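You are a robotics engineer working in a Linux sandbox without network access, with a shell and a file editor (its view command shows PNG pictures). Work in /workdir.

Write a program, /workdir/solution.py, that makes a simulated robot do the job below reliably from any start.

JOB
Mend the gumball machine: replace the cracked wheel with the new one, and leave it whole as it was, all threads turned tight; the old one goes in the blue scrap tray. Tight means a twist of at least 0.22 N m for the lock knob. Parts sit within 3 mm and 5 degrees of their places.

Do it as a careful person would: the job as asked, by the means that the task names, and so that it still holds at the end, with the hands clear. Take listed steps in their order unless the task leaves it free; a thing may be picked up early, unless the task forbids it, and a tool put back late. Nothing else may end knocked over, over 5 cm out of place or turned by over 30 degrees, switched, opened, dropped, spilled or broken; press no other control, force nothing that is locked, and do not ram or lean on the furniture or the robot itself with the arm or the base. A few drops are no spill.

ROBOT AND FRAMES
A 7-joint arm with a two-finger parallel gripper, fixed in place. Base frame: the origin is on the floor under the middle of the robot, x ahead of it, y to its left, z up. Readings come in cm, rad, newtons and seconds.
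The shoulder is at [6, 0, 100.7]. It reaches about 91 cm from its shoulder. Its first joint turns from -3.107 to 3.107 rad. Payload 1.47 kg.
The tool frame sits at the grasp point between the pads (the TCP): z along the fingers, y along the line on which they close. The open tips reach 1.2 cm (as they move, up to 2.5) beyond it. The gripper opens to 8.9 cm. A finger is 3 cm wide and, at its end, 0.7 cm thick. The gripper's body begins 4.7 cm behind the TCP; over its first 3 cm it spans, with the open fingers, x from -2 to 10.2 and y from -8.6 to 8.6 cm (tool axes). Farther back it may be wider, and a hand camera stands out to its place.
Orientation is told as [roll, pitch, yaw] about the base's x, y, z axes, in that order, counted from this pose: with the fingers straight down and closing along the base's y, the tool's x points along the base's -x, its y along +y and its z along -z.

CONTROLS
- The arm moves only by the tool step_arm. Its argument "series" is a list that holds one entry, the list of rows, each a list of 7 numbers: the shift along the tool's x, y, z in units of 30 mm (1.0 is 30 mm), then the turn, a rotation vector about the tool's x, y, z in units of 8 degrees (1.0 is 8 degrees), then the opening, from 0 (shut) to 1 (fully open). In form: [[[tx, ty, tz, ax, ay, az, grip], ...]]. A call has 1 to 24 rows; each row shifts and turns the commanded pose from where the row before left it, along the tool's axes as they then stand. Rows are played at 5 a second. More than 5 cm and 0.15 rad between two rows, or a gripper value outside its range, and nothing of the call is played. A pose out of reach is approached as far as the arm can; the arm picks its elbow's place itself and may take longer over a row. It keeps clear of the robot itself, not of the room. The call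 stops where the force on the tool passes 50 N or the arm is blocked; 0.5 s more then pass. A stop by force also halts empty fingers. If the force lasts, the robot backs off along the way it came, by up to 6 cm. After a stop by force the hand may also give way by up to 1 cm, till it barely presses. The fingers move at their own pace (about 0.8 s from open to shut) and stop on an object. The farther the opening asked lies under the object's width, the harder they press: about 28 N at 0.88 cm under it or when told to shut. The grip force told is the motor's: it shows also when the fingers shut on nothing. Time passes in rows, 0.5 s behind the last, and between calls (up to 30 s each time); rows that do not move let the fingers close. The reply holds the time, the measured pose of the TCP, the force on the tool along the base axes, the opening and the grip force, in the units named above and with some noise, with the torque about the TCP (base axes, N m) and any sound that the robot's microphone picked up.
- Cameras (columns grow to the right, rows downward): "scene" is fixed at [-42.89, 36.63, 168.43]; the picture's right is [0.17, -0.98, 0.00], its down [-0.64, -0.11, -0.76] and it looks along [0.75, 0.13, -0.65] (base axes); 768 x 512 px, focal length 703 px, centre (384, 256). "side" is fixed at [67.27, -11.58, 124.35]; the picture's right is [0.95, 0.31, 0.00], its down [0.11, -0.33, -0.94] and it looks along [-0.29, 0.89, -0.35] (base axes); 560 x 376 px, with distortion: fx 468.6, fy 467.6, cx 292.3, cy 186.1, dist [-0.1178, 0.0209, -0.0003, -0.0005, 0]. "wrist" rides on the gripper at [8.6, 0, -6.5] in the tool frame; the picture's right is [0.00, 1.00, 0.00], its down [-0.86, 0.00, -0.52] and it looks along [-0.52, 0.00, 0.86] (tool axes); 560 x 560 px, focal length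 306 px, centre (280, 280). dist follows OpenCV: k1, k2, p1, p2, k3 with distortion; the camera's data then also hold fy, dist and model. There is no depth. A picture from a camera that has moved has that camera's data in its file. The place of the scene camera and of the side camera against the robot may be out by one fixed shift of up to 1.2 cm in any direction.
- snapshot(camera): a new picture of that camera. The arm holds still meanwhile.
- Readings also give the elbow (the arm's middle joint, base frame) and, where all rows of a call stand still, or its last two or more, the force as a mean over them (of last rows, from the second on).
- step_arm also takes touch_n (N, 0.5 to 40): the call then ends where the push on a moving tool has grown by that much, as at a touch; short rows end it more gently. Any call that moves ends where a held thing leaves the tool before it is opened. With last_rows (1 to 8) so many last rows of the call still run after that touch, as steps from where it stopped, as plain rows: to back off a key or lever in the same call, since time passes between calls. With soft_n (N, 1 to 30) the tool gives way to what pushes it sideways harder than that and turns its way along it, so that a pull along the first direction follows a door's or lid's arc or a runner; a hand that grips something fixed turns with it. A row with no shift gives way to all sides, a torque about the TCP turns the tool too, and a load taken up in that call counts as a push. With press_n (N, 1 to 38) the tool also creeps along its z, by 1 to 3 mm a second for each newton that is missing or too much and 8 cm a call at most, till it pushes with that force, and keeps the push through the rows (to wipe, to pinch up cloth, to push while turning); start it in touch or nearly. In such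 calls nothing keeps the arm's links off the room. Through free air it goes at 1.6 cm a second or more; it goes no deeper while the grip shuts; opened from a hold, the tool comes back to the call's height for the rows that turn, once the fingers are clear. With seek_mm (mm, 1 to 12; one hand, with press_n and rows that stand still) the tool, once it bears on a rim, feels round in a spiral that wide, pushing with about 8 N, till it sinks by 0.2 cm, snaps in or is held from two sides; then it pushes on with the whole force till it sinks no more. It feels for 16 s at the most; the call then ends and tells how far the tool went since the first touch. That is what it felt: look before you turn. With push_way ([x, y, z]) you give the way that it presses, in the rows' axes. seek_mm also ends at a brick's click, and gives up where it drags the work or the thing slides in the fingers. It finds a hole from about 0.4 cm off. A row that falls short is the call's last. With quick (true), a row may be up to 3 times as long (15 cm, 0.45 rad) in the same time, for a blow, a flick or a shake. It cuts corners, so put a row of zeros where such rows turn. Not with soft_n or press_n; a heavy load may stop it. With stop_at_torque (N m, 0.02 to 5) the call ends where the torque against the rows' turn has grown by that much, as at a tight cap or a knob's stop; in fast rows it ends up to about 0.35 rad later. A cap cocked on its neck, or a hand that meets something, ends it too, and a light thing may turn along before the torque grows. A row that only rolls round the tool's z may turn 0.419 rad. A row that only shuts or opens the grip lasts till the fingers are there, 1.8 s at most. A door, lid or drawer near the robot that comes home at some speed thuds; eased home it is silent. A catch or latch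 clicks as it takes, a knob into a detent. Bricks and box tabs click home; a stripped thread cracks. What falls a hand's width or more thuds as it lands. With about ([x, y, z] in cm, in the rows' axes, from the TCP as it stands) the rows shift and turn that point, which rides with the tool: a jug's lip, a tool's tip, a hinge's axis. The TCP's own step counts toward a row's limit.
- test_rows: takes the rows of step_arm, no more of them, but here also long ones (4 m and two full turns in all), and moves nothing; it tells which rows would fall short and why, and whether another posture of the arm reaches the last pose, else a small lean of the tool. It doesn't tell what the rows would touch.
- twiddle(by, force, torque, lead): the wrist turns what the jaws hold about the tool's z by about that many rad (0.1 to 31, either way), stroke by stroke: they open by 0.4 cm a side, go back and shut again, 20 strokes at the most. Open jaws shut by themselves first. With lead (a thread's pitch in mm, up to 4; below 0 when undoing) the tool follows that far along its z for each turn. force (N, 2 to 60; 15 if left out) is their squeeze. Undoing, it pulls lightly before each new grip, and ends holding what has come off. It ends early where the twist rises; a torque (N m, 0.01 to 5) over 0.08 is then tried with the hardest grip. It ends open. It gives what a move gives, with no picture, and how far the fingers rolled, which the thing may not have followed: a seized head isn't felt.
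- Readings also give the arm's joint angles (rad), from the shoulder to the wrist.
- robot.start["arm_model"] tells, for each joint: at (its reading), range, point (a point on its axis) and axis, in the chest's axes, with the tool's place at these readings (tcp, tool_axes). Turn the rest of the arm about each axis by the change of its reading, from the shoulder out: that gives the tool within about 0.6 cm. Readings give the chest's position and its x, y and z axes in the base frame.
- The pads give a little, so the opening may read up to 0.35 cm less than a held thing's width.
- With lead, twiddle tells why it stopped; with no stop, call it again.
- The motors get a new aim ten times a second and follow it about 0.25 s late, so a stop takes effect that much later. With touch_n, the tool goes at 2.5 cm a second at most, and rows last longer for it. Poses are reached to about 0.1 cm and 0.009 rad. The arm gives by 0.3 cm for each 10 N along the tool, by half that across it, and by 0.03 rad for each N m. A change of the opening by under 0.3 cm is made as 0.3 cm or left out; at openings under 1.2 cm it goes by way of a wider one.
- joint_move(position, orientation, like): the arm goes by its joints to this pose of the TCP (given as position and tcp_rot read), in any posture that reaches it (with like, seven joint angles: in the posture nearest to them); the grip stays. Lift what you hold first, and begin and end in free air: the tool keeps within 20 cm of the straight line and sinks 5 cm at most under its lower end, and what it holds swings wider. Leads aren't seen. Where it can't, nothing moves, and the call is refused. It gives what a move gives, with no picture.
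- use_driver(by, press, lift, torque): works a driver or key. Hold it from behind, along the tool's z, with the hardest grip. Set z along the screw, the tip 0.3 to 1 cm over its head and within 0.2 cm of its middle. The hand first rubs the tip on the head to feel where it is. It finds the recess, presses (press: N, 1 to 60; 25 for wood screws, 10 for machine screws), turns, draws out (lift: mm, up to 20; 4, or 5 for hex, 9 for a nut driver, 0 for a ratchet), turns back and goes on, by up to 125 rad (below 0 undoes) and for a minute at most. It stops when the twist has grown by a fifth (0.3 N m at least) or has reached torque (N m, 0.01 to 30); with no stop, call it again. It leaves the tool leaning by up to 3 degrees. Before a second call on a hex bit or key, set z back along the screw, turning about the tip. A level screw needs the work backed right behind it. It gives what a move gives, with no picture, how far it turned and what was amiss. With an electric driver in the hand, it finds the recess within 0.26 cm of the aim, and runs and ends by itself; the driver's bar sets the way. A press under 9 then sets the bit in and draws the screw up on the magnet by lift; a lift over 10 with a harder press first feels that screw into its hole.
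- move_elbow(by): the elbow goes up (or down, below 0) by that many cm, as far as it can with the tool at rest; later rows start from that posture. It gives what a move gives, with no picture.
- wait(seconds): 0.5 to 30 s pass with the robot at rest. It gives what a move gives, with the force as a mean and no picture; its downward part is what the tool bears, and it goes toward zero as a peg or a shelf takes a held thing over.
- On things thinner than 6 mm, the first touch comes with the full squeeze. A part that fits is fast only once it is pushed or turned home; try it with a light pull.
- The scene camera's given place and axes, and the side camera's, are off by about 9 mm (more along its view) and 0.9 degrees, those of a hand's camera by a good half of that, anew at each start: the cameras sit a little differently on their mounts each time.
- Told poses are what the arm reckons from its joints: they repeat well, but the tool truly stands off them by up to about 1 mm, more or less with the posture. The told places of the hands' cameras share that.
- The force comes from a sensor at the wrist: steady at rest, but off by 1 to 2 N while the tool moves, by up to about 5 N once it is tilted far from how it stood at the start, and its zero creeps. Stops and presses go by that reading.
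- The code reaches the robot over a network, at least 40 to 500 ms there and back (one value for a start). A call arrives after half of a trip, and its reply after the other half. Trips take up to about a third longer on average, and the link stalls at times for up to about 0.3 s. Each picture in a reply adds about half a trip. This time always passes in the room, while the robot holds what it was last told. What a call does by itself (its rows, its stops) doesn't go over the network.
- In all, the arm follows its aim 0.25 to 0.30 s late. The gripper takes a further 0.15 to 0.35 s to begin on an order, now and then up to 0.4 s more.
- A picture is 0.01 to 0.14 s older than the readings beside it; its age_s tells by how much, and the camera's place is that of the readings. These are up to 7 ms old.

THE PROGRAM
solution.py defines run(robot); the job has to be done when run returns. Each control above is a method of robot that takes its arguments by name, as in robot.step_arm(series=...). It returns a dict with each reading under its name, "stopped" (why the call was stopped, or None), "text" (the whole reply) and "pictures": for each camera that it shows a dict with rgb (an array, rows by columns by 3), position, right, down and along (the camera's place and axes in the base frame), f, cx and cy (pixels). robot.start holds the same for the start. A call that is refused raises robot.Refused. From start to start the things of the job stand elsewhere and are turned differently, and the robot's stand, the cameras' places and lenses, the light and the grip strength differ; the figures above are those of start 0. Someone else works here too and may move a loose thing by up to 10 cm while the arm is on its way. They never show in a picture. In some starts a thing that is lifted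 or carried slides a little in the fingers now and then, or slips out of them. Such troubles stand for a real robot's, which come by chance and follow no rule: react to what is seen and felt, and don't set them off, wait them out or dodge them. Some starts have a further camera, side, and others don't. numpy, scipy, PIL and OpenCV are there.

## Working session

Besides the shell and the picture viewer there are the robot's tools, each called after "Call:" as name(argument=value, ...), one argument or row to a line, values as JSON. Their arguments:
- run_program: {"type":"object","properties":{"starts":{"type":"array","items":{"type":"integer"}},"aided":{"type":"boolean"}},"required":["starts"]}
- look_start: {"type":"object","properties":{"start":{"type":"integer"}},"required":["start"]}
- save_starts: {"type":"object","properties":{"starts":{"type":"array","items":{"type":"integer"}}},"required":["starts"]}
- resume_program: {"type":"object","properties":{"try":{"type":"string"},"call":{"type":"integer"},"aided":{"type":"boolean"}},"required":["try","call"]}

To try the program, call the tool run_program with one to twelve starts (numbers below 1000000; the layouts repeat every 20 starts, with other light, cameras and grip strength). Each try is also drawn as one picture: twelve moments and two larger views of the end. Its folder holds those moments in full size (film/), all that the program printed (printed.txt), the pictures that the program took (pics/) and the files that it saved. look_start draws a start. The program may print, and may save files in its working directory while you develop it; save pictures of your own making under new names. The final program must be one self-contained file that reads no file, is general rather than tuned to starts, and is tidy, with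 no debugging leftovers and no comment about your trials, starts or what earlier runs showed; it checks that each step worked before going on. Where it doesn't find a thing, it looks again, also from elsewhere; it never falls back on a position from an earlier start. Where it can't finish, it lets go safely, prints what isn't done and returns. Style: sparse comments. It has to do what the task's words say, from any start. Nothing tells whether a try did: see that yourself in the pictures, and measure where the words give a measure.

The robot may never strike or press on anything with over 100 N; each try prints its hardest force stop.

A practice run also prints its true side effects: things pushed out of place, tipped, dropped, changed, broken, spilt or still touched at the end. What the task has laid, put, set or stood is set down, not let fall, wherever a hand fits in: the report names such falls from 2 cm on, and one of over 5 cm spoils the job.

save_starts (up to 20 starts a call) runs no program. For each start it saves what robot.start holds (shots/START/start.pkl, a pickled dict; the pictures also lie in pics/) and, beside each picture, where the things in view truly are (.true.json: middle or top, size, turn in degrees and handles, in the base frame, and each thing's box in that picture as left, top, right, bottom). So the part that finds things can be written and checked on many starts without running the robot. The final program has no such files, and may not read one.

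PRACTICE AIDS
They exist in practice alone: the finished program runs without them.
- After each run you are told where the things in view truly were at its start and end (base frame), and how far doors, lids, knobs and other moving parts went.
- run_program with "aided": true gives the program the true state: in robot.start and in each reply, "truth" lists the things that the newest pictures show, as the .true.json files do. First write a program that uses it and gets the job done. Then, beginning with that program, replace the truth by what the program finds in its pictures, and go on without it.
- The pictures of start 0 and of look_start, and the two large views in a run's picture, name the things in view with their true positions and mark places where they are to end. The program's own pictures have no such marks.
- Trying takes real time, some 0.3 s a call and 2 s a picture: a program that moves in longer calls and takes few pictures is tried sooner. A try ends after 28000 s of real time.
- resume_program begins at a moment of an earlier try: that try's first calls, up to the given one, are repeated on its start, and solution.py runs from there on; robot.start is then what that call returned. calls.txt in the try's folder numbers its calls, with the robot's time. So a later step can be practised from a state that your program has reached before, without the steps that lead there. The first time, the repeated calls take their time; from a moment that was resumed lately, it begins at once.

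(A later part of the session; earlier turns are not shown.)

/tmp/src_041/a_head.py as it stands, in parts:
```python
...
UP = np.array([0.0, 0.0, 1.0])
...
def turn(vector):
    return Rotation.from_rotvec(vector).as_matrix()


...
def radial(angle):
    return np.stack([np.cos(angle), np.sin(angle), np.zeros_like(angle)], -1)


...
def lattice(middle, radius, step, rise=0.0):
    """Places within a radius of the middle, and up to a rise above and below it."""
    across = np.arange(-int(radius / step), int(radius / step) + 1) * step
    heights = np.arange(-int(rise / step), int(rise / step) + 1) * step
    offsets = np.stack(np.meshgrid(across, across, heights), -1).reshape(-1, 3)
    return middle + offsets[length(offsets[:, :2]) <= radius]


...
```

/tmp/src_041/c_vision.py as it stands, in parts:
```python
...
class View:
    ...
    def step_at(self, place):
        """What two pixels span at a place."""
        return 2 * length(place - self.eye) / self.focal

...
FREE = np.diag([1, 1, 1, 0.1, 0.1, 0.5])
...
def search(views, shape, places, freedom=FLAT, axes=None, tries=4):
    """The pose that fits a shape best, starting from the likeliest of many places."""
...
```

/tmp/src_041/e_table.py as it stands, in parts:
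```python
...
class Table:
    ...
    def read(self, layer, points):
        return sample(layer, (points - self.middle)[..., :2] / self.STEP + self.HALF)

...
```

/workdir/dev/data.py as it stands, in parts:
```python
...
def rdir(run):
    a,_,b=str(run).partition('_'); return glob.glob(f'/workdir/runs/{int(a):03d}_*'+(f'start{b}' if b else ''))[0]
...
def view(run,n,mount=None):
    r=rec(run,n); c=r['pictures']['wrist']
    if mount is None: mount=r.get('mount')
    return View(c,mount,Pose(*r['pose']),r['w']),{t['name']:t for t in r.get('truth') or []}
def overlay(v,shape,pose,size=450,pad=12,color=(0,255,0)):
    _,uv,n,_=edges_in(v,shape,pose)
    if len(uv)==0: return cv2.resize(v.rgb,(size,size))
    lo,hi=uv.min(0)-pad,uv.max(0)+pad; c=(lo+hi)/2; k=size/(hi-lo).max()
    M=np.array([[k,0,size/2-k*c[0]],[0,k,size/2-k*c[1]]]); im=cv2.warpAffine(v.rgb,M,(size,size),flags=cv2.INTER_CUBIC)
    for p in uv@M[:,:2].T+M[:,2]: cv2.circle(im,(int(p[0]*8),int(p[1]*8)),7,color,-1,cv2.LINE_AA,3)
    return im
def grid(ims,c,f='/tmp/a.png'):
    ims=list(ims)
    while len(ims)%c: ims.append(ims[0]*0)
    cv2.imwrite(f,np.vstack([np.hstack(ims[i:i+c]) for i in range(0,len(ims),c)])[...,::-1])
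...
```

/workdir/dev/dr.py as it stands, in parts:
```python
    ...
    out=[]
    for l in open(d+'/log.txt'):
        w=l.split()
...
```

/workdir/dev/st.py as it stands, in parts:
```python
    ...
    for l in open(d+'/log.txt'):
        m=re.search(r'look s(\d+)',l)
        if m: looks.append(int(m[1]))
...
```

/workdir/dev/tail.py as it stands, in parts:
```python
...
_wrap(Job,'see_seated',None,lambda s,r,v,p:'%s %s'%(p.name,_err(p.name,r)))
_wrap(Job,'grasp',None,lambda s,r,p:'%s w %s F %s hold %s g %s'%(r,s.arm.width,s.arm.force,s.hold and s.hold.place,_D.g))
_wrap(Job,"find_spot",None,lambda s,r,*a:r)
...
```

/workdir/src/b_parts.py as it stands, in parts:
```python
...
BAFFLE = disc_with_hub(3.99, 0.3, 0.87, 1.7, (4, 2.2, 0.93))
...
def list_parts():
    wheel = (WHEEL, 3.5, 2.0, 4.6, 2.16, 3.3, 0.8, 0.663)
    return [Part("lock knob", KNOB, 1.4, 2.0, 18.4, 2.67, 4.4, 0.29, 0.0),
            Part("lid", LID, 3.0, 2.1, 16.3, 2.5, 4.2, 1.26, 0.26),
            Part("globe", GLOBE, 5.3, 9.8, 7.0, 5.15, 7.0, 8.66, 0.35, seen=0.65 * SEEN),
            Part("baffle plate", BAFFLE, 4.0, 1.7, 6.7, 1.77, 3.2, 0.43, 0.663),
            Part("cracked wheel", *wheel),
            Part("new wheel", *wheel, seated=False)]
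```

```bash
cd /workdir && sed -i "s/_wrap(Job,'grasp',None,lambda s,r,p:/_wrap(Job,'grasp',None,lambda s,r,*a:/" dev/tail.py; for s in 66 75; do grep -B4 -A1 'left the tool' runs/043_start$s/log.txt | cut -c1-130; done; grep -A30 DROP runs/043_start61/log.txt | grep -E 'look|study' | cut -c1-150 | head -8; cat > /tmp/q.py <<'E'
import sys; sys.path.insert(0,'dev')
from data import *
import re
L=open(rdir('43_61')+'/log.txt').read(); L=L[L.index('DROP'):]; L=L[L.index('study'):]
ns=[int(x) for x in re.findall(r'look s(\d+)',L)[:3]]
V=[view('43_61',n) for n in ns]; t=V[0][1]['baffle plate']; print(t); V=[v for v,_ in V]
c=np.array([48.4,53.5,74.0]); places=lattice(c,1.5,V[0].step_at(c))
t0=time.time()
P=[search(V,BAFFLE,places+4*np.sin(l)*UP,FREE,turn(l*radial(h)),1) for l in (0.15,0.35,0.6,0.85) for h in np.radians(range(0,360,45))]
print(time.time()-t0); P.sort(key=lambda p:-p.score)
for p in P[:4]: print(p.place,p.axes[:,2],p.score)
grid([overlay(v,BAFFLE,P[0],400,40) for v in V],3)
E
python3 /tmp/q.py
```

```text
 138     roll -4.53 T 0.00 z 96.49 F [ 0.3  0.1 -0.5] k 165.0 93.8 m -45.0 
 140     roll 0.68 T 0.00 z 97.22 F [ 0.3  0.1 -0.4] k 125.0 94.5 m -45.0 
 140  lay_aside lock knob
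 140   find_spot -> [50.28 49.17 73.97]
 144     > [50.27, 49.15, 96.28] F [0.4, 0.2, 0.6] w 0.0 stopped in row 7: the held thing left the tool; the commanded pose is now
 145     > [50.27, 49.13, 96.27] F [0.1, 0.1, 0.0] w 0.0  heard: thud, thud, thud
 172     roll -4.53 T -0.01 z 96.59 F [ 0.3  0.1 -0.5] k 165.0 93.9 m -45.0 
 175     roll 0.67 T -0.02 z 97.21 F [ 0.3  0.4 -0.5] k 126.0 94.5 m -45.0 
 175  lay_aside lock knob
 175   find_spot -> [40.34 56.18 73.87]
 179     > [40.29, 56.17, 88.85] F [0.5, 0.0, 0.2] w 0.0 stopped in row 4: the held thing left the tool; the commanded pose is now
 181  recover lock knob
 261      look s17 [ 40.79  49.99 101.34] j [ 0.5  0.5  0.7  1.4 -0.4  1.3 -2.4]
 266      look s18 [ 42.47  60.   101.27] j [ 0.8  0.6  0.5  1.1 -0.4  1.2 -1.2]
 271      look s19 [ 33.45  48.23 101.28] j [ 0.4  0.3  0.8  1.7 -0.3  1.2 -2.4]
 274      look s20 [ 26.68  37.8  101.3 ] j [ 0.3 -0.2  0.7  2.1  0.1  1.2 -2. ]
 274    study [49.98 54.52 73.96] sc 0.24 yaw -11 lean 0.0 ERR [1.58 1.02 0.46] (true yaw -14.0 tilt 16)
 278       look s21 [47.82 53.4  85.46] j [ 0.5  0.9  0.6  1.3 -0.6  1.1 -2.4]
 281       look s22 [47.55 55.27 85.51] j [ 0.7  0.9  0.4  1.2 -0.5  1.1 -1.6]
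 284       look s23 [48.84 56.73 85.51] j [ 0.8  0.9  0.3  1.2 -0.4  1.  -0.9]
{'name': 'baffle plate', 'centre': [48.4, 53.5, 75.9], 'size': [8.0, 8.0, 1.7], 'yaw': -14.0, 'tilt': 16, 'foot_top_z': [73.5, 78.3]}
4.596408367156982
[48.28 53.34 75.17] [0.23 0.2  0.95] 0.5152981482789769
[48.36 53.45 74.91] [0.18 0.04 0.98] 0.4369091108504654
[48.51 53.4  74.85] [0.15 0.1  0.98] 0.3958816605147997
[47.98 53.6  75.24] [0.32 0.03 0.95] 0.36186030816756215
```

View /tmp/a.png

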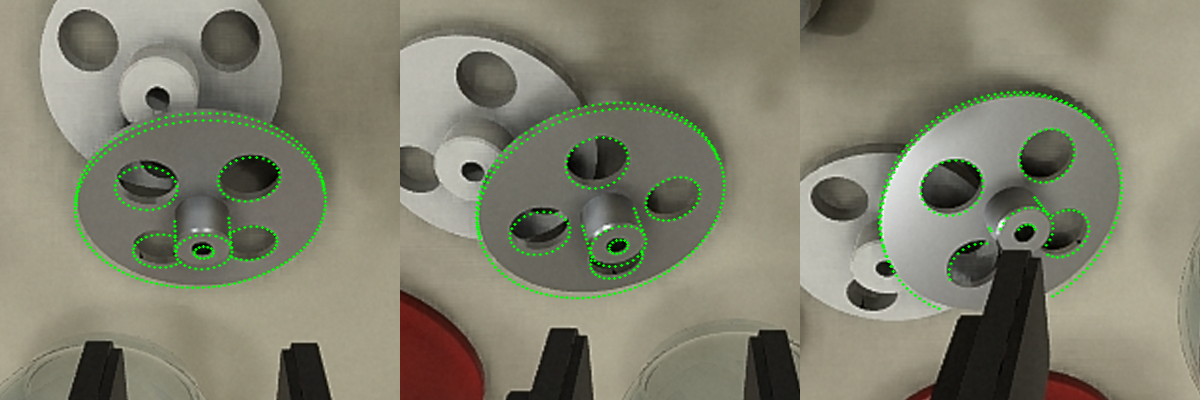

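```bash
cd /workdir; wc -l src/*; cat src/a_head.py src/b_parts.py
```

```text
  109 src/a_head.py
  133 src/b_parts.py
  288 src/c_vision.py
  126 src/d_arm.py
   74 src/e_table.py
  859 src/f_job.py
 1589 total
"""Mend the gumball machine: strip it down to the wheel, swap that, and build it up again.

Lengths are in cm. A part's own frame has its origin in the middle of its underside.
"""
from contextlib import suppress
from dataclasses import dataclass, field, replace
from functools import partial
from itertools import product

import cv2
import numpy as np
from scipy.optimize import least_squares
from scipy.spatial.transform import Rotation

UP = np.array([0.0, 0.0, 1.0])
FINGERS_DOWN = np.diag([-1.0, 1.0, -1.0])
SHOULDER = np.array([6.0, 0.0, 100.7])
USUAL_TABLE = 74.0
FULL_OPENING = 8.9
# The share of a thing's edges that a picture has to show.
SEEN = 0.38


class Trouble(Exception):
    """A step did not work."""


def length(v):
    return np.linalg.norm(v, axis=-1)


def unit(v):
    return v / (length(v)[..., None] + 1e-12)


def turn(vector):
    return Rotation.from_rotvec(vector).as_matrix()


def turn_vector(matrix):
    return Rotation.from_matrix(matrix).as_rotvec()


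def wrap(angle, period=2 * np.pi):
    return (angle + period / 2) % period - period / 2


def radial(angle):
    return np.stack([np.cos(angle), np.sin(angle), np.zeros_like(angle)], -1)


def bearing(v):
    return np.arctan2(v[..., 1], v[..., 0])


def apart(a, b):
    """Distance as seen from above."""
    return length((a - b)[..., :2])


def righting(axis):
    """The least turn that stands this axis upright."""
    return turn(unit(np.cross(axis, UP)) * np.arccos(np.clip(axis[2], -1, 1)))


def lattice(middle, radius, step, rise=0.0):
    """Places within a radius of the middle, and up to a rise above and below it."""
    across = np.arange(-int(radius / step), int(radius / step) + 1) * step
    heights = np.arange(-int(rise / step), int(rise / step) + 1) * step
    offsets = np.stack(np.meshgrid(across, across, heights), -1).reshape(-1, 3)
    return middle + offsets[length(offsets[:, :2]) <= radius]


def fingertip(width):
    """How far the fingertips reach beyond the TCP at this opening."""
    return np.interp(width, [0, 2, 3.5, 5.1, 7, 8.9], [2.55, 2.55, 2.46, 2.27, 1.85, 1.21])


@dataclass(eq=False)
class Pose:
    """Where a thing is, and how well the pictures bear that out."""
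    place: np.ndarray
    axes: np.ndarray = field(default_factory=lambda: np.eye(3))
    score: float = 0.0

    def moved(self, step):
        return Pose(self.place + step[:3], turn(step[3:6]) @ self.axes)

    def shifted(self, shift):
        return Pose(self.place + shift, self.axes)

    def carry(self, points):
        return points @ self.axes.T + self.place

    def inverse(self):
        return Pose(-self.place @ self.axes, self.axes.T)

    def __matmul__(self, other):
        return Pose(self.carry(other.place), self.axes @ other.axes)

    @property
    def yaw(self):
        return float(bearing(righting(self.axes[:, 2]) @ self.axes[:, 0]))

    @property
    def lean(self):
        return float(np.arccos(np.clip(self.axes[2, 2], -1, 1)))


# ---------------------------------------------------------------- the parts

@dataclass
class Shape:
    """A round body: profiles and sharp rims of (r, z), solid tubes (outer r, inner r, z, z), and holes."""
    profiles: list
    rims: list
    solids: list
    holes: tuple = None

    def plus(self, other, height):
        return Shape(self.profiles + [[(r, z + height) for r, z in line] for line in other.profiles],
                     self.rims + [(r, z + height) for r, z in other.rims],
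                     self.solids + [(a, b, c + height, d + height) for a, b, c, d in other.solids])

    def plain(self):
        return Shape(self.profiles, self.rims, self.solids)


def disc_with_hub(radius, thick, hub, top, holes):
    return Shape([[(radius, 0), (radius, thick)], [(hub, thick), (hub, top)]],
                 [(radius, 0), (radius, thick), (hub, top), (0.3, top)],
                 [(radius, 0, 0, thick), (hub, 0, thick - 0.1, top)], (*holes, thick))


RIM, ROD_TOP = 7.4, 19.4
BODY = Shape([[(5.76, 0.05), (5.76, 0.6), (5.14, 1.5), (4.74, 2.7), (4.61, 3.9), (4.58, 5.1), (4.58, RIM)],
              [(0.26, 8.6), (0.26, ROD_TOP - 0.1)]],
             [(5.76, 0.05), (4.58, RIM), (4.18, RIM)],
             [(5.76, 0, 0, 0.6), (5.4, 0, 0, 1.1), (5.14, 0, 0, 1.5), (4.92, 0, 0, 2.1), (4.74, 0, 0, 2.7),
              (4.58, 0, 0, 4.6), (4.58, 4.18, 4.5, RIM)])
WHEEL = disc_with_hub(3.5, 0.69, 1.09, 1.98, (3, 2.3, 0.82))
BAFFLE = disc_with_hub(3.99, 0.3, 0.87, 1.7, (4, 2.2, 0.93))
GLOBE = Shape([[(r * np.cos(a), 4.27 + r * np.sin(a)) for a in np.linspace(-0.7, 1.05, 15)]
               for r in (5.27, 5.06, 4.82)] + [[(2.59, 8.9), (2.59, 9.78)]],
              [(2.59, 9.78), (2.28, 9.78), (2.5, 8.74), (3.9, 0.55), (3.66, 0.75), (3.96, 0), (3.72, 0)], [])
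LID = Shape([[(2.96, 0), (2.96, 0.6), (2.85, 0.8), (2.6, 0.92), (1.24, 1.2)], [(1.24, 1.2), (1.24, 2.08)]],
            [(2.96, 0), (1.24, 2.08), (0.3, 2.08)],
            [(2.96, 0, 0, 0.6), (2.6, 0, 0, 0.92), (1.24, 0, 0.8, 2.08)])
BOSS = Shape([[(0.8, 0), (0.8, 0.38)]], [(0.8, 0.38), (0.8, 0), (0.41, 0)], [(0.8, 0, 0, 0.4)])
KNOB = BOSS.plus(Shape([[(1.34, 0), (1.34, 1.31)]], [(1.34, 0), (1.34, 1.31)], [(1.34, 0, 0, 1.31)]), 0.38)
# The knob on its head and on its side, with its middle over the origin.
ON_HEAD = Pose(2.0 * UP, turn([0, np.pi, 0]))
ON_SIDE = [Pose(1.25 * UP - radial(a), turn(a * UP) @ turn([0, 1.49, 0])) for a in np.radians(range(0, 360, 10))]
# How far the hand can tilt either way just over the table.
LEAST_TILT, MOST_TILT = -1.15, 0.6


@dataclass(eq=False)
class Part:
    """A loose part. The fingers take it by a hub, with the hand tilted so that the rod can pass it."""
    name: str
    shape: Shape
    radius: float
    height: float
    seat: float
    hub: float
    opening: float
    low: float
    usual_tilt: float
    tilt: float = None
    seen: float = SEEN
    pose: Pose = None
    seated: bool = True
    home_yaw: float = 0.0
    blocked_yaws: tuple = ()

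    def __post_init__(self):
        self.tilt = self.usual_tilt

    @property
    def fallen(self):
        return self.pose.lean > 1.1

    @property
    def period(self):
        return 2 * np.pi / self.shape.holes[0] if self.shape.holes else 2 * np.pi

    @property
    def hold(self):
        """The TCP's height over the part's underside, with the fingers' lowest corner at the height low."""
        return self.low + 1.5 * np.sin(abs(self.tilt)) + fingertip(self.hub) * np.cos(self.tilt)

    @property
    def swings(self):
        """The hand's least, best and greatest yaw, counted back from the bearing of its place.

        The last joint's stop lies near zero. A tilt below zero is for the hand turned half round.
        """
        return np.radians((15, 40, 115) if self.tilt > 0 else (80, 180, 280) if self.tilt < 0 else (15, 90, 280))

    def grip(self, place, yaw):
        """The hand's pose for taking the part at a place."""
        return Pose(place - self.tilt * radial(yaw) + self.hold * UP, hand_axes(yaw, self.tilt))

    def holds(self, floor):
        """Ways to take the part as it lies: (frame, yaw, width, tilt to leave it with, worth)."""
        if not self.fallen:
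            frame = Pose(self.pose.place, righting(self.pose.axes[:, 2]).T)
            return [(frame, yaw, self.hub, self.tilt, -abs(self.tilt)) for yaw in np.radians(range(0, 360, 10))]
        foot = np.r_[self.pose.carry(self.height / 2 * UP)[:2], floor]
        on_head, wanted = self.pose.lean > 2.9, min(self.pose.lean, MOST_TILT - LEAST_TILT)
        headings, holds = np.arange(0, np.pi, 0.3) if on_head else [bearing(self.pose.axes[:, 2])], []
        for heading, way, along in product(headings, (1, -1), (0.9, 0.0, -0.9)):
            yaw, after = bearing(way * radial(heading)), np.clip(self.tilt + way * wanted, LEAST_TILT, MOST_TILT)
            if along <= 0 or abs(after - self.tilt) < wanted - 0.45:
                after = self.tilt
            worth = 4 * abs(after - self.tilt) - abs(along)
            holds.append((Pose(foot + along * radial(heading)), yaw, self.hub, after, worth))
            if not on_head and not along:
                holds.append((Pose(foot), yaw + np.pi / 2, self.height, self.tilt, -1.5))
        return holds


def hand_axes(yaw, tilt):
    """The fingers point down and, by the tilt, forward along the yaw; the camera is behind them."""
    return turn(yaw * UP) @ turn([0, -tilt, 0]) @ FINGERS_DOWN


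def hand_yaw(hand):
    return Pose(hand.place, hand.axes @ FINGERS_DOWN).yaw


def list_parts():
    wheel = (WHEEL, 3.5, 2.0, 4.6, 2.16, 3.3, 0.8, 0.663)
    return [Part("lock knob", KNOB, 1.4, 2.0, 18.4, 2.67, 4.4, 0.29, 0.0),
            Part("lid", LID, 3.0, 2.1, 16.3, 2.5, 4.2, 1.26, 0.26),
            Part("globe", GLOBE, 5.3, 9.8, 7.0, 5.15, 7.0, 8.66, 0.35, seen=0.65 * SEEN),
            Part("baffle plate", BAFFLE, 4.0, 1.7, 6.7, 1.77, 3.2, 0.43, 0.663),
            Part("cracked wheel", *wheel),
            Part("new wheel", *wheel, seated=False)]
```

```bash
cd /workdir; cat src/c_vision.py
```

```text
# ---------------------------------------------------------------- pictures

class View:
    """One picture with its camera; mount is the correction to the told place of the camera."""

    def __init__(self, picture, mount=None, hand=None, width=0.0):
        self.rgb = np.asarray(picture["rgb"])
        self.told = np.array(picture["position"], float)
        self.told_axes = np.array([picture[k] for k in ("right", "down", "along")], float)
        self.focal = float(picture["f"])
        self.centre = np.array([picture["cx"], picture["cy"]]) - 0.5
        self.hand, self.width = hand, width
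        self.aim(np.zeros(6) if mount is None else mount)
        self.smooth = cv2.GaussianBlur(self.rgb.astype(np.float32), (0, 0), 0.8)
        gx, gy = (cv2.Sobel(self.smooth, cv2.CV_32F, *way) / 8 for way in ((1, 0), (0, 1)))
        xx, yy, xy = (gx * gx).mean(-1), (gy * gy).mean(-1), (gx * gy).mean(-1)
        self.steepness = np.sqrt(xx + yy)
        self.grain = max(0.5, float(np.percentile(np.r_[self.steepness[self.steepness > 0.03], 0], 35)))
        # The cosine and sine of twice the edge's angle, weighted by how clear the edge is.
        self.edges = np.dstack([xx - yy, 2 * xy]) / (xx + yy + (2.5 * self.grain) ** 2)[..., None]

    def aim(self, mount):
        self.eye = self.told + mount[:3] @ self.told_axes
        self.axes = turn(mount[3:]) @ self.told_axes

    def project(self, points):
        q = (points - self.eye) @ self.axes.T
        return q[..., :2] / np.maximum(q[..., 2:], 1e-3) * self.focal + self.centre

    def sees(self, points):
        """Whether points are in the picture and not behind the fingers."""
        uv = self.project(points)
        rows, columns = self.rgb.shape[:2]
        ok = (uv > 3).all(-1) & (uv[..., 0] < columns - 4) & (uv[..., 1] < rows - 4)
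        if self.hand is None:
            return ok
        to_hand = self.hand.inverse()
        eye = to_hand.carry(self.eye)
        way = to_hand.carry(points) - eye
        way[np.abs(way) < 1e-9] = 1e-9
        tip, half = fingertip(self.width), self.width / 2
        boxes = [((-2.5, -6, -9), (2.5, 6, -4.4))]
        for side in (-1, 1):
            for inner, outer, back, front in ((-0.08, 0.9, -2, 0.12), (-0.08, 1.3, -4.2, -0.8), (-1, 5, -9, -4.0)):
                left, right = sorted((side * (half + inner), side * (half + outer)))
                boxes.append(((-1.65, left, tip + back), (1.65, right, tip + front)))
        for low, high in boxes:
            a, b = (low - eye) / way, (high - eye) / way
            enter, leave = np.minimum(a, b).max(-1), np.maximum(a, b).min(-1)
            ok &= ~((enter < leave) & (enter < 1) & (leave > 0))
        return ok

    def step_at(self, place):
        """What two pixels span at a place."""
        return 2 * length(place - self.eye) / self.focal

    def excess(self, channel):
        """By how much one colour outweighs the other two, from -1 to 1."""
        own, other = self.smooth[..., channel], np.delete(self.smooth, channel, -1).max(-1)
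        return (own - other) / (own + other + 20)


def sample(image, uv):
    flat = np.clip(uv.reshape(-1, 2), -9, 9999).astype(np.float32)
    rows = np.pad(flat, ((0, 1024 - len(flat) % 1024), (0, 0))).reshape(-1, 1024, 2)
    out = cv2.remap(image, rows, None, cv2.INTER_LINEAR, borderMode=cv2.BORDER_REPLICATE)
    return out.reshape((-1,) + image.shape[2:])[:len(flat)].reshape(uv.shape[:-1] + image.shape[2:])


def hidden(points, eye, solids):
    """Whether tubes round the z axis stand between points and the eye."""
    way = eye - points
    way[np.abs(way[:, 2]) < 1e-6, 2] = 1e-6
    nearest = -(points[:, :2] * way[:, :2]).sum(1) / ((way[:, :2] ** 2).sum(1) + 1e-9)
    behind = np.zeros(len(points), bool)
    for outer, inner, low, high in solids:
        a, b = (low + 0.02 - points[:, 2]) / way[:, 2], (high - 0.02 - points[:, 2]) / way[:, 2]
        a, b = np.maximum(np.minimum(a, b), 0), np.minimum(np.maximum(a, b), 1)
        radii = [length(points[:, :2] + t[:, None] * way[:, :2]) for t in (np.clip(nearest, a, b), a, b)]
        behind |= (a < b) & (radii[0] < outer - 0.04) & (np.maximum(radii[1], radii[2]) > inner)
    return behind


def outline(shape, eye, pitch):
    """Points and tangents of the edges of a shape that are visible from an eye in its frame."""
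    points, tangents = [], []
    distance, facing = length(eye[:2]) + 1e-6, bearing(eye)

    def add_ring(middle, r, cosines=(-2, 2)):
        angles = np.linspace(0, 2 * np.pi, max(14, int(2 * np.pi * r / pitch)), endpoint=False)
        angles = facing + angles[(np.cos(angles) > min(cosines)) & (np.cos(angles) < max(cosines))]
        points.append(middle + r * radial(angles))
        tangents.append(radial(angles + np.pi / 2))

    for r, z in shape.rims:
        add_ring(z * UP, r)
    if shape.holes:
        count, away, r, z = shape.holes
        for k in range(count):
            add_ring(away * radial(2 * np.pi * k / count) + z * UP, r)
    for profile in shape.profiles:
        slopes = [(r1 - r0) / (z1 - z0) for (r0, z0), (r1, z1) in zip(profile, profile[1:])]
        for (r, z), *sides in zip(profile[1:], slopes, slopes[1:]):
            add_ring(z * UP, r, [(r + slope * (eye[2] - z)) / distance for slope in sides])
        for (r0, z0), (r1, z1), slope in zip(profile, profile[1:], slopes):
            cosine = (r0 + slope * (eye[2] - z0)) / distance
            if abs(cosine) < 1:
                count = max(1, round(np.hypot(r1 - r0, z1 - z0) / pitch))
                t = (np.arange(count)[:, None] + 0.5) / count
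                for out in radial(facing + np.arccos(cosine) * np.array([-1, 1])):
                    points.append((r0 + (r1 - r0) * t) * out + (z0 + (z1 - z0) * t) * UP)
                    tangents.append(np.tile(unit(slope * out + UP), (count, 1)))
    points, tangents = np.concatenate(points), np.concatenate(tangents)
    seen = ~hidden(points, eye, shape.solids)
    return points[seen], tangents[seen]


def edges_in(view, shape, pose, pitch=0.2):
    """A posed shape's visible edge points, their pixels and normals, and a count to weigh them against."""
    points, tangents = outline(shape, pose.inverse().carry(view.eye), pitch)
    seen = view.sees(pose.carry(points))
    count = max(seen.sum(), 0.7 * len(seen))
    points, tangents = points[seen], tangents[seen]
    uv = view.project(pose.carry(points))
    along = unit(view.project(pose.carry(points + 0.01 * tangents)) - uv)
    return points, uv, along[:, ::-1] * (1, -1), count


def agreement(view, uv, normals):
    edges = sample(view.edges, uv)
    nx, ny = normals[..., 0], normals[..., 1]
    return edges[..., 0] * (nx * nx - ny * ny) + edges[..., 1] * 2 * nx * ny


def nearest_edges(view, uv, normals, reach):
    """The offset along each normal to the likeliest edge, and how far that can be trusted."""
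    steps = np.arange(-reach - 1, reach + 1.01, 0.5)
    line = sample(view.smooth, uv[:, None] + steps[None, :, None] * normals[:, None])
    slope = np.sqrt(((line[:, 2:] - line[:, :-2]) ** 2).mean(-1))
    left, mid, right, steps = slope[:, :-2], slope[:, 1:-1], slope[:, 2:], steps[2:-2]
    clear = mid ** 2 / (mid ** 2 + (3 * view.grain) ** 2) * (mid / (mid.max(1, keepdims=True) + 1e-6)) ** 0.3
    merit = np.where((mid >= left) & (mid > right), clear * np.exp(-0.5 * (steps / (0.7 * reach)) ** 2), 0)
    rows, best = np.arange(len(uv)), merit.argmax(1)
    left, mid, right = left[rows, best], mid[rows, best], right[rows, best]
    offset = steps[best] + 0.25 * np.clip((left - right) / np.minimum(left - 2 * mid + right, -1e-6), -1, 1)
    trust = np.clip(agreement(view, uv + offset[:, None] * normals, normals), 0, 1)
    return offset, trust * (merit[rows, best] > 0)


# The ways in which a fit may move a pose: each row is a likely shift and turn.
FLAT = np.diag([3, 3, 0, 0, 0, 0.5])[[0, 1, 5]]
UPRIGHT = np.diag([3, 3, 3, 0, 0, 0.5])[[0, 1, 2, 5]]
FREE = np.diag([1, 1, 1, 0.1, 0.1, 0.5])
MOUNT_SPREAD = np.array([0.5, 0.5, 0.5, 0.008, 0.008, 0.008])


def fit(views, shape, pose, freedom=FLAT, reaches=(3, 3, 2, 2, 1.5, 1.5), mount=None):
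    """Pull a pose, and the camera's mount if one is given, onto the edges in some pictures."""
    own = len(freedom)
    total = np.r_[np.zeros(own), [] if mount is None else mount / MOUNT_SPREAD]
    for reach in reaches:
        normal, right = np.eye(len(total)), -total
        for view in views:
            points, uv, normals, _ = edges_in(view, shape, pose)
            if len(points) < 8:
                continue
            offset, trust = nearest_edges(view, uv, normals, reach)
            nudged = [view.project(pose.moved(1e-4 * way).carry(points)) for way in freedom]
            if mount is not None:
                for way in np.diag(MOUNT_SPREAD):
                    view.aim(mount + 1e-4 * way)
                    nudged.append(view.project(pose.carry(points)))
            slopes = ((np.array(nudged) - uv) * normals).sum(-1) / 1e-4
            weight = 0.5 * trust / (1 + (offset / (0.4 * reach)) ** 2) ** 2
            normal += (slopes * weight) @ slopes.T
            right += slopes @ (weight * offset)
        step = np.linalg.solve(normal, right)
        pose, total = pose.moved(step[:own] @ freedom), total + step
        if mount is not None:
            mount[:] = total[own:] * MOUNT_SPREAD
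            for view in views:
                view.aim(mount)
    pose.score = rate(views, shape, pose)
    return pose


def rate(views, shape, pose):
    """The share of a posed shape's visible edges that the pictures bear out."""
    good, total = 0.0, 5.0
    for view in views:
        _, uv, normals, count = edges_in(view, shape, pose)
        total += count
        if len(uv) >= 8:
            offset, trust = nearest_edges(view, uv, normals, 2)
            good += (trust * np.exp(-0.5 * offset ** 2)).sum()
    return float(good / total)


def best_of(poses):
    return max(poses, key=lambda pose: pose.score)


def with_holes(views, shape, pose, freedom):
    """Turn a pose about its own axis till the holes match."""
    if not shape.holes:
        return pose
    holes = Shape([], [], shape.solids, shape.holes)
    turned = [Pose(pose.place, pose.axes @ turn(angle * UP))
              for angle in np.linspace(-np.pi, np.pi, 36, endpoint=False) / shape.holes[0]]
    return fit(views, shape, max(turned, key=lambda pose: rate(views, holes, pose)), freedom)


def search(views, shape, places, freedom=FLAT, axes=None, tries=4):
    """The pose that fits a shape best, starting from the likeliest of many places."""
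    axes = np.eye(3) if axes is None else axes
    if not len(places):
        return Pose(np.zeros(3))
    plain, scores = shape.plain(), np.zeros(len(places))
    tiles = np.floor((places - places.min(0)) / 5) @ (1, 1e3, 1e6)
    for view, tile in product(views, np.unique(tiles)):
        group = np.flatnonzero(tiles == tile)
        points, _, normals, count = edges_in(view, plain, Pose(places[group].mean(0), axes), 0.4)
        if len(points) >= 8:
            uv = view.project(places[group, None] + points @ axes.T)
            scores[group] += agreement(view, uv, normals).sum(1) / (count + 5)
    poses = []
    for _ in range(tries):
        place = places[scores.argmax()]
        scores[length(places - place) < 2.5 * views[0].step_at(place)] = -1
        poses.append(fit(views, plain, Pose(place, axes), freedom))
    return with_holes(views, shape, best_of(poses), freedom)


def search_near(view, shape, middle, radius, rise=0.0):
    places = lattice(middle, radius, view.step_at(middle), rise)
    return search([view], shape, places, UPRIGHT if rise else FLAT)


def find_machine(view, shape, tables, step):
    """Search the whole picture, at the places where both sides of the lid would show red."""
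    red = cv2.dilate((view.excess(0) > 0.2).astype(np.float32), np.ones((7, 7)))
    floor, likely = lattice(SHOULDER * (1, 1, 0), 85, step), []
    for table in tables:
        places = floor + table * UP
        for aside, height in ((2.2, 17.2), (-2.2, 17.2)):
            marks = places + aside * view.axes[0] + height * UP
            places = places[sample(red, view.project(marks)) > 0.5]
        likely.append(places[view.sees(places + 9 * UP)])
    return search([view], shape, np.concatenate(likely), UPRIGHT if len(tables) > 1 else FLAT, tries=6)


def calibrate(views, sightings, shape, mount):
    """Find the camera's mount, and the pose of a shape, from sightings of it in several pictures."""
    marks = np.array([[4, 0, 0], [-4, 0, 0], [0, 4, RIM], [0, -4, RIM], [0, 0, ROD_TOP]], float)
    pixels = [view.project(pose.place + marks @ righting(pose.axes[:, 2])) for view, pose in zip(views, sightings)]

    def misfit(x):
        for view in views:
            view.aim(x[3:])
        misses = [(view.project(x[:3] + marks) - uv).ravel() for view, uv in zip(views, pixels)]
        return np.concatenate(misses + [x[3:] / MOUNT_SPREAD])

    x = least_squares(misfit, np.r_[sightings[-1].place, mount], loss="soft_l1", x_scale="jac").x
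    misfit(x)
    mount[:] = x[3:]
    return fit(views, shape, Pose(x[:3]), UPRIGHT, (3, 3, 2, 2, 2, 1.5, 1.5, 1.5), mount)


def find_tray(view, table, near, radius):
    """The pose of a blue patch of the tray's size that lies wholly in the picture, or None."""
    step, count = 0.25, int(radius / 0.25) + 40
    across = np.arange(-count, count + 1) * step
    cells = np.stack(np.meshgrid(near[0] + across, near[1] + across, [table]), -1)[:, :, 0]
    blue = (view.excess(2) > 0.09).astype(np.uint8)
    patches = np.zeros_like(blue)
    cv2.fillPoly(patches, cv2.findContours(blue, cv2.RETR_EXTERNAL, cv2.CHAIN_APPROX_SIMPLE)[0], 1)
    inside = sample(patches, view.project(cells + 0.3 * UP)) & sample(patches, view.project(cells + 2.0 * UP))
    trays = []
    for contour in cv2.findContours(inside, cv2.RETR_EXTERNAL, cv2.CHAIN_APPROX_SIMPLE)[0]:
        middle, size, angle = cv2.minAreaRect(contour)
        short, long = sorted(np.array(size) * step)
        tray = Pose(cells[0, 0] + np.r_[middle, 0] * step, turn(np.radians(angle) * UP))
        tray.score = cv2.contourArea(contour) * step ** 2 / (short * long + 1)
        if 9.5 < short and long < 14 and tray.score > 0.75 and view.sees(tray.place + 6 * radial(np.arange(6.0))).all():
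            trays.append(tray)
    return best_of(trays) if trays else None
```

```bash
cd /workdir; cat src/d_arm.py
```

```text
# ---------------------------------------------------------------- the arm

class Arm:
    def __init__(self, robot):
        self.robot, self.mount = robot, np.zeros(6)
        self.note(robot.start)
        self.aim, self.opening = self.pose, min(self.width, FULL_OPENING)

    def note(self, reply):
        axes = Rotation.from_euler("xyz", reply["tcp_rot"]).as_matrix() @ FINGERS_DOWN
        self.pose = Pose(np.array(reply["position"], float), axes)
        self.width, self.joints, self.stopped = reply["width"], reply["joint angles"], reply["stopped"]
        self.force, self.twist = np.array(reply["contact_force"], float), reply["moment"][2]

    def by_joints(self, goal):
        """Go to a pose through free air, and end with the elbow up."""
        like = [bearing(goal.place - SHOULDER), 0, 0, 1.6, 0, 1.6, swing_at(goal.place, hand_yaw(goal)) - np.pi]
        angles = Rotation.from_matrix(goal.axes @ FINGERS_DOWN).as_euler("xyz")
        self.note(self.robot.joint_move(position=goal.place.tolist(), orientation=angles.tolist(),
                                        like=[float(angle) for angle in like]))
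        self.aim = self.pose

    def play(self, rows, **options):
        grip = float(self.opening / FULL_OPENING)
        self.note(self.robot.step_arm(series=[[[*map(float, row), grip] for row in rows]], **options))

    def line(self, goal, step=4.0, swing=0.13, **options):
        """Go straight to a pose; tells whether the hand got there."""
        shift, spin = goal.place - self.aim.place, turn_vector(self.aim.axes.T @ goal.axes)
        count = int(max(1, np.ceil(length(shift) / step), np.ceil(length(spin) / swing)))
        rows = [np.r_[shift @ self.aim.axes @ turn(spin * k / count) / 3, np.degrees(spin) / 8] / count
                for k in range(count)]
        for first in range(0, count, 24):
            self.play(rows[first:first + 24], **options)
            if self.stopped:
                break
        miss, skew = self.pose.place - goal.place, turn_vector(self.pose.axes @ goal.axes.T)
        if self.stopped or length(miss) > 0.35 or length(skew) > 0.03:
            self.aim = self.pose
            return not self.stopped and length(miss) < 0.8 and length(skew) < 0.06
        self.aim = goal.moved(np.r_[miss * min(0.5, length(shift) / 30), skew * min(0.5, length(spin))])
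        return True

    def to_height(self, z, step=2.5, **options):
        return self.line(self.aim.shifted((z - self.aim.place[2]) * UP), step, **options)

    def roll(self, angle, swing=0.4, **options):
        """Turn about the fingers' axis, clockwise as seen from behind them; tells how far the wrist went."""
        count, start = int(min(24, np.ceil(abs(angle) / swing + 1e-6))), self.joints[6]
        self.play([(0, 0, 0, 0, 0, np.degrees(angle) / 8 / count)] * count, **options)
        self.aim = self.pose
        return self.joints[6] - start

    def screw(self, angle, point):
        """Press down lightly, and turn clockwise about the upright through a point of the tool's frame."""
        down, count = -self.pose.axes[2], int(np.ceil(angle / 0.13))
        self.play([np.r_[0, 0, 0, down * np.degrees(angle) / 8 / count]] * count,
                  press_n=3, push_way=down.tolist(), about=point.tolist())
        self.aim = self.pose

    def wind(self, wrist):
        self.roll(wrist - self.joints[6])

    def rest(self, rows=2, **options):
        self.play(np.zeros((rows, 6)), **options)

    def jaws(self, opening):
        self.opening = opening
        self.rest()

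    def feel_for_hole(self):
        self.rest(4, press_n=3, seek_mm=4, push_way=(-self.pose.axes[2]).tolist())
        self.aim = self.pose

    def look(self):
        self.rest()
        return View(self.robot.snapshot(camera="wrist")["pictures"]["wrist"], self.mount, self.pose, self.width)

    def look_from_afar(self):
        return View(self.robot.snapshot(camera="scene")["pictures"]["scene"])


EASY_REACH, FULL_REACH, LEAST_REACH = 60.5, 63.4, 23.0


def stretch(places, axes):
    """How far the wrist stands from the shoulder."""
    way = places - 24.7 * axes[:, 2] - SHOULDER
    along = way @ axes[:, 2]
    return np.hypot(along, np.sqrt((way ** 2).sum(-1) - along ** 2) - 7.6)


def swing_at(places, yaw):
    return wrap(bearing(places - SHOULDER) - yaw - 2.8) + 2.8


def within_reach(pose):
    """The pose, with the hand leaning back toward the shoulder if need be."""
    hinge = np.cross(radial(bearing(pose.place - SHOULDER)), UP)
    for lean in np.arange(0, 0.7, 0.03):
        axes = turn(lean * hinge) @ pose.axes
        if stretch(pose.place, axes) < EASY_REACH:
            break
    return Pose(pose.place, axes)


def looking_at(point, distance, elevation, swing, tilt):
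    """The hand's pose with its camera at a distance from a point, swung round from the shoulder's side."""
    yaw = bearing(point - SHOULDER) - swing
    eye = point + distance * (np.sin(elevation) * UP - np.cos(elevation) * radial(yaw))
    axes = hand_axes(yaw, tilt)
    return Pose(eye - axes @ (8.6, 0, -6.5), axes)


def hand_balls(width):
    """Balls (x, y, z, r) that cover the hand, in the tool's frame."""
    tip, half = fingertip(width), width / 2
    balls = [(0, 0, -16, 4.2), (0, 0, -21, 4.5), (0, 0, -26, 6.0), (9, 0, -8, 2.0), (5.5, 0, -10, 2.3),
             (-3.8, 0, -10, 2.4)]
    for side in (-1, 1):
        balls += [(x, side * (half + 0.3), tip - 0.6, 0.65) for x in (-1, 0, 1)]
        balls += [(0, side * (half + 0.4), tip - 2.4, 1.5), (0, side * (half + 1.2), tip - 5, 1.7),
                  (0, side * (half + 2.6), -6, 1.9), (0, side * 2.4, -7.3, 2.8), (0, side * 1.5, -11.5, 3.9)]
    return np.array(balls)
```

```bash
cd /workdir; cat src/e_table.py
```

```text
# ---------------------------------------------------------------- room on the table

def gap(points, radii, columns):
    """The least room between balls, along the last axis but one, and columns (x, y, top, r)."""
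    if not len(columns):
        return np.full(points.shape[:-2], 99.0)
    aside = np.maximum(apart(points[..., None, :], columns[:, :3]) - columns[:, 3], 0)
    above = np.maximum(points[..., 2:] - columns[:, 2], 0)
    return (np.hypot(aside, above).min(-1) - radii).min(-1)


class Table:
    """A map of where the table top is bare."""
    STEP, HALF, LOW, TALL = 0.5, 110, 5.0, 27.0

    def __init__(self, middle):
        self.middle = middle
        across = np.arange(-self.HALF, self.HALF + 1) * self.STEP
        self.cells = middle + np.stack(np.meshgrid(across, across, [0.0]), -1)[:, :, 0]
        self.bare = np.zeros(self.cells.shape[:2], bool)
        self.margins = self.walls = np.zeros(self.bare.shape, np.float32)

    def in_sight(self, view, places, columns, slack):
        seen = view.sees(places) & (length(places - view.eye) < 75)
        for x, y, top, radius in columns:
            foot = np.array([x, y, self.middle[2]])
            tube = (radius + slack, 0, 0, top - foot[2] + slack)
            seen[seen] = ~hidden(places[seen] - foot, view.eye - foot, [tube])
        return seen

    def add(self, view, columns):
        """Take in the plain stretches that have the colour of the table round the machine, and join it."""
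        seen = self.in_sight(view, self.cells, columns, 0.3)
        uv = view.project(self.cells)
        colours = sample(view.smooth, uv) + 1
        light = colours.mean(-1)
        steepness = sample(cv2.dilate(view.steepness, np.ones((5, 5))), uv)
        plain = seen & (steepness < 2.2 * view.grain + 0.012 * light)
        seeds = plain & (self.bare | (apart(self.cells, self.middle) < 10.5))
        if seeds.sum() < 20:
            return
        tint = colours / light[..., None]
        plain &= (light > 0.5 * np.median(light[seeds])) & (length(tint - np.median(tint[seeds], 0)) < 0.2)
        plain = cv2.morphologyEx(plain.astype(np.uint8), cv2.MORPH_OPEN, np.ones((5, 5)))
        labels = cv2.connectedComponents(plain, connectivity=4)[1]
        votes = np.bincount(labels[seeds], minlength=labels.max() + 1)
        self.bare |= (votes[labels] >= 15) & (labels > 0)

    def finish(self, columns):
        """Known things may leave; whatever else lies beyond the machine is taken to be tall."""
        under = (apart(self.cells[..., None, :], columns[:, :3]) < columns[:, 3] + 1.5).any(-1)
        top = cv2.morphologyEx((self.bare | under).astype(np.uint8), cv2.MORPH_CLOSE, np.ones((5, 5)))
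        beyond = (self.cells - self.middle) @ radial(bearing(self.middle - SHOULDER)) > 8
        self.margins, self.walls = (self.STEP * cv2.distanceTransform(free, cv2.DIST_L2, 5)
                                    for free in (top, top | ~beyond))

    def read(self, layer, points):
        return sample(layer, (points - self.middle)[..., :2] / self.STEP + self.HALF)

    def margins_round(self, places, radius):
        return self.read(self.margins, places[:, None] + radius * radial(np.arange(6.0)))

    def leeway(self, points, radii):
        """How well balls keep off what is not known to be bare: low things anywhere, tall ones beyond the machine."""
        total = 0.0
        for layer, height in ((self.margins, self.LOW), (self.walls, self.TALL)):
            above = np.maximum(points[..., 2] - self.middle[2] - height, 0)
            total += np.minimum((np.hypot(self.read(layer, points), above) - radii).min(-1), 2.5)
        return total

    def spots(self, radius):
        return self.cells[::2, ::2][self.margins[::2, ::2] > radius]
```

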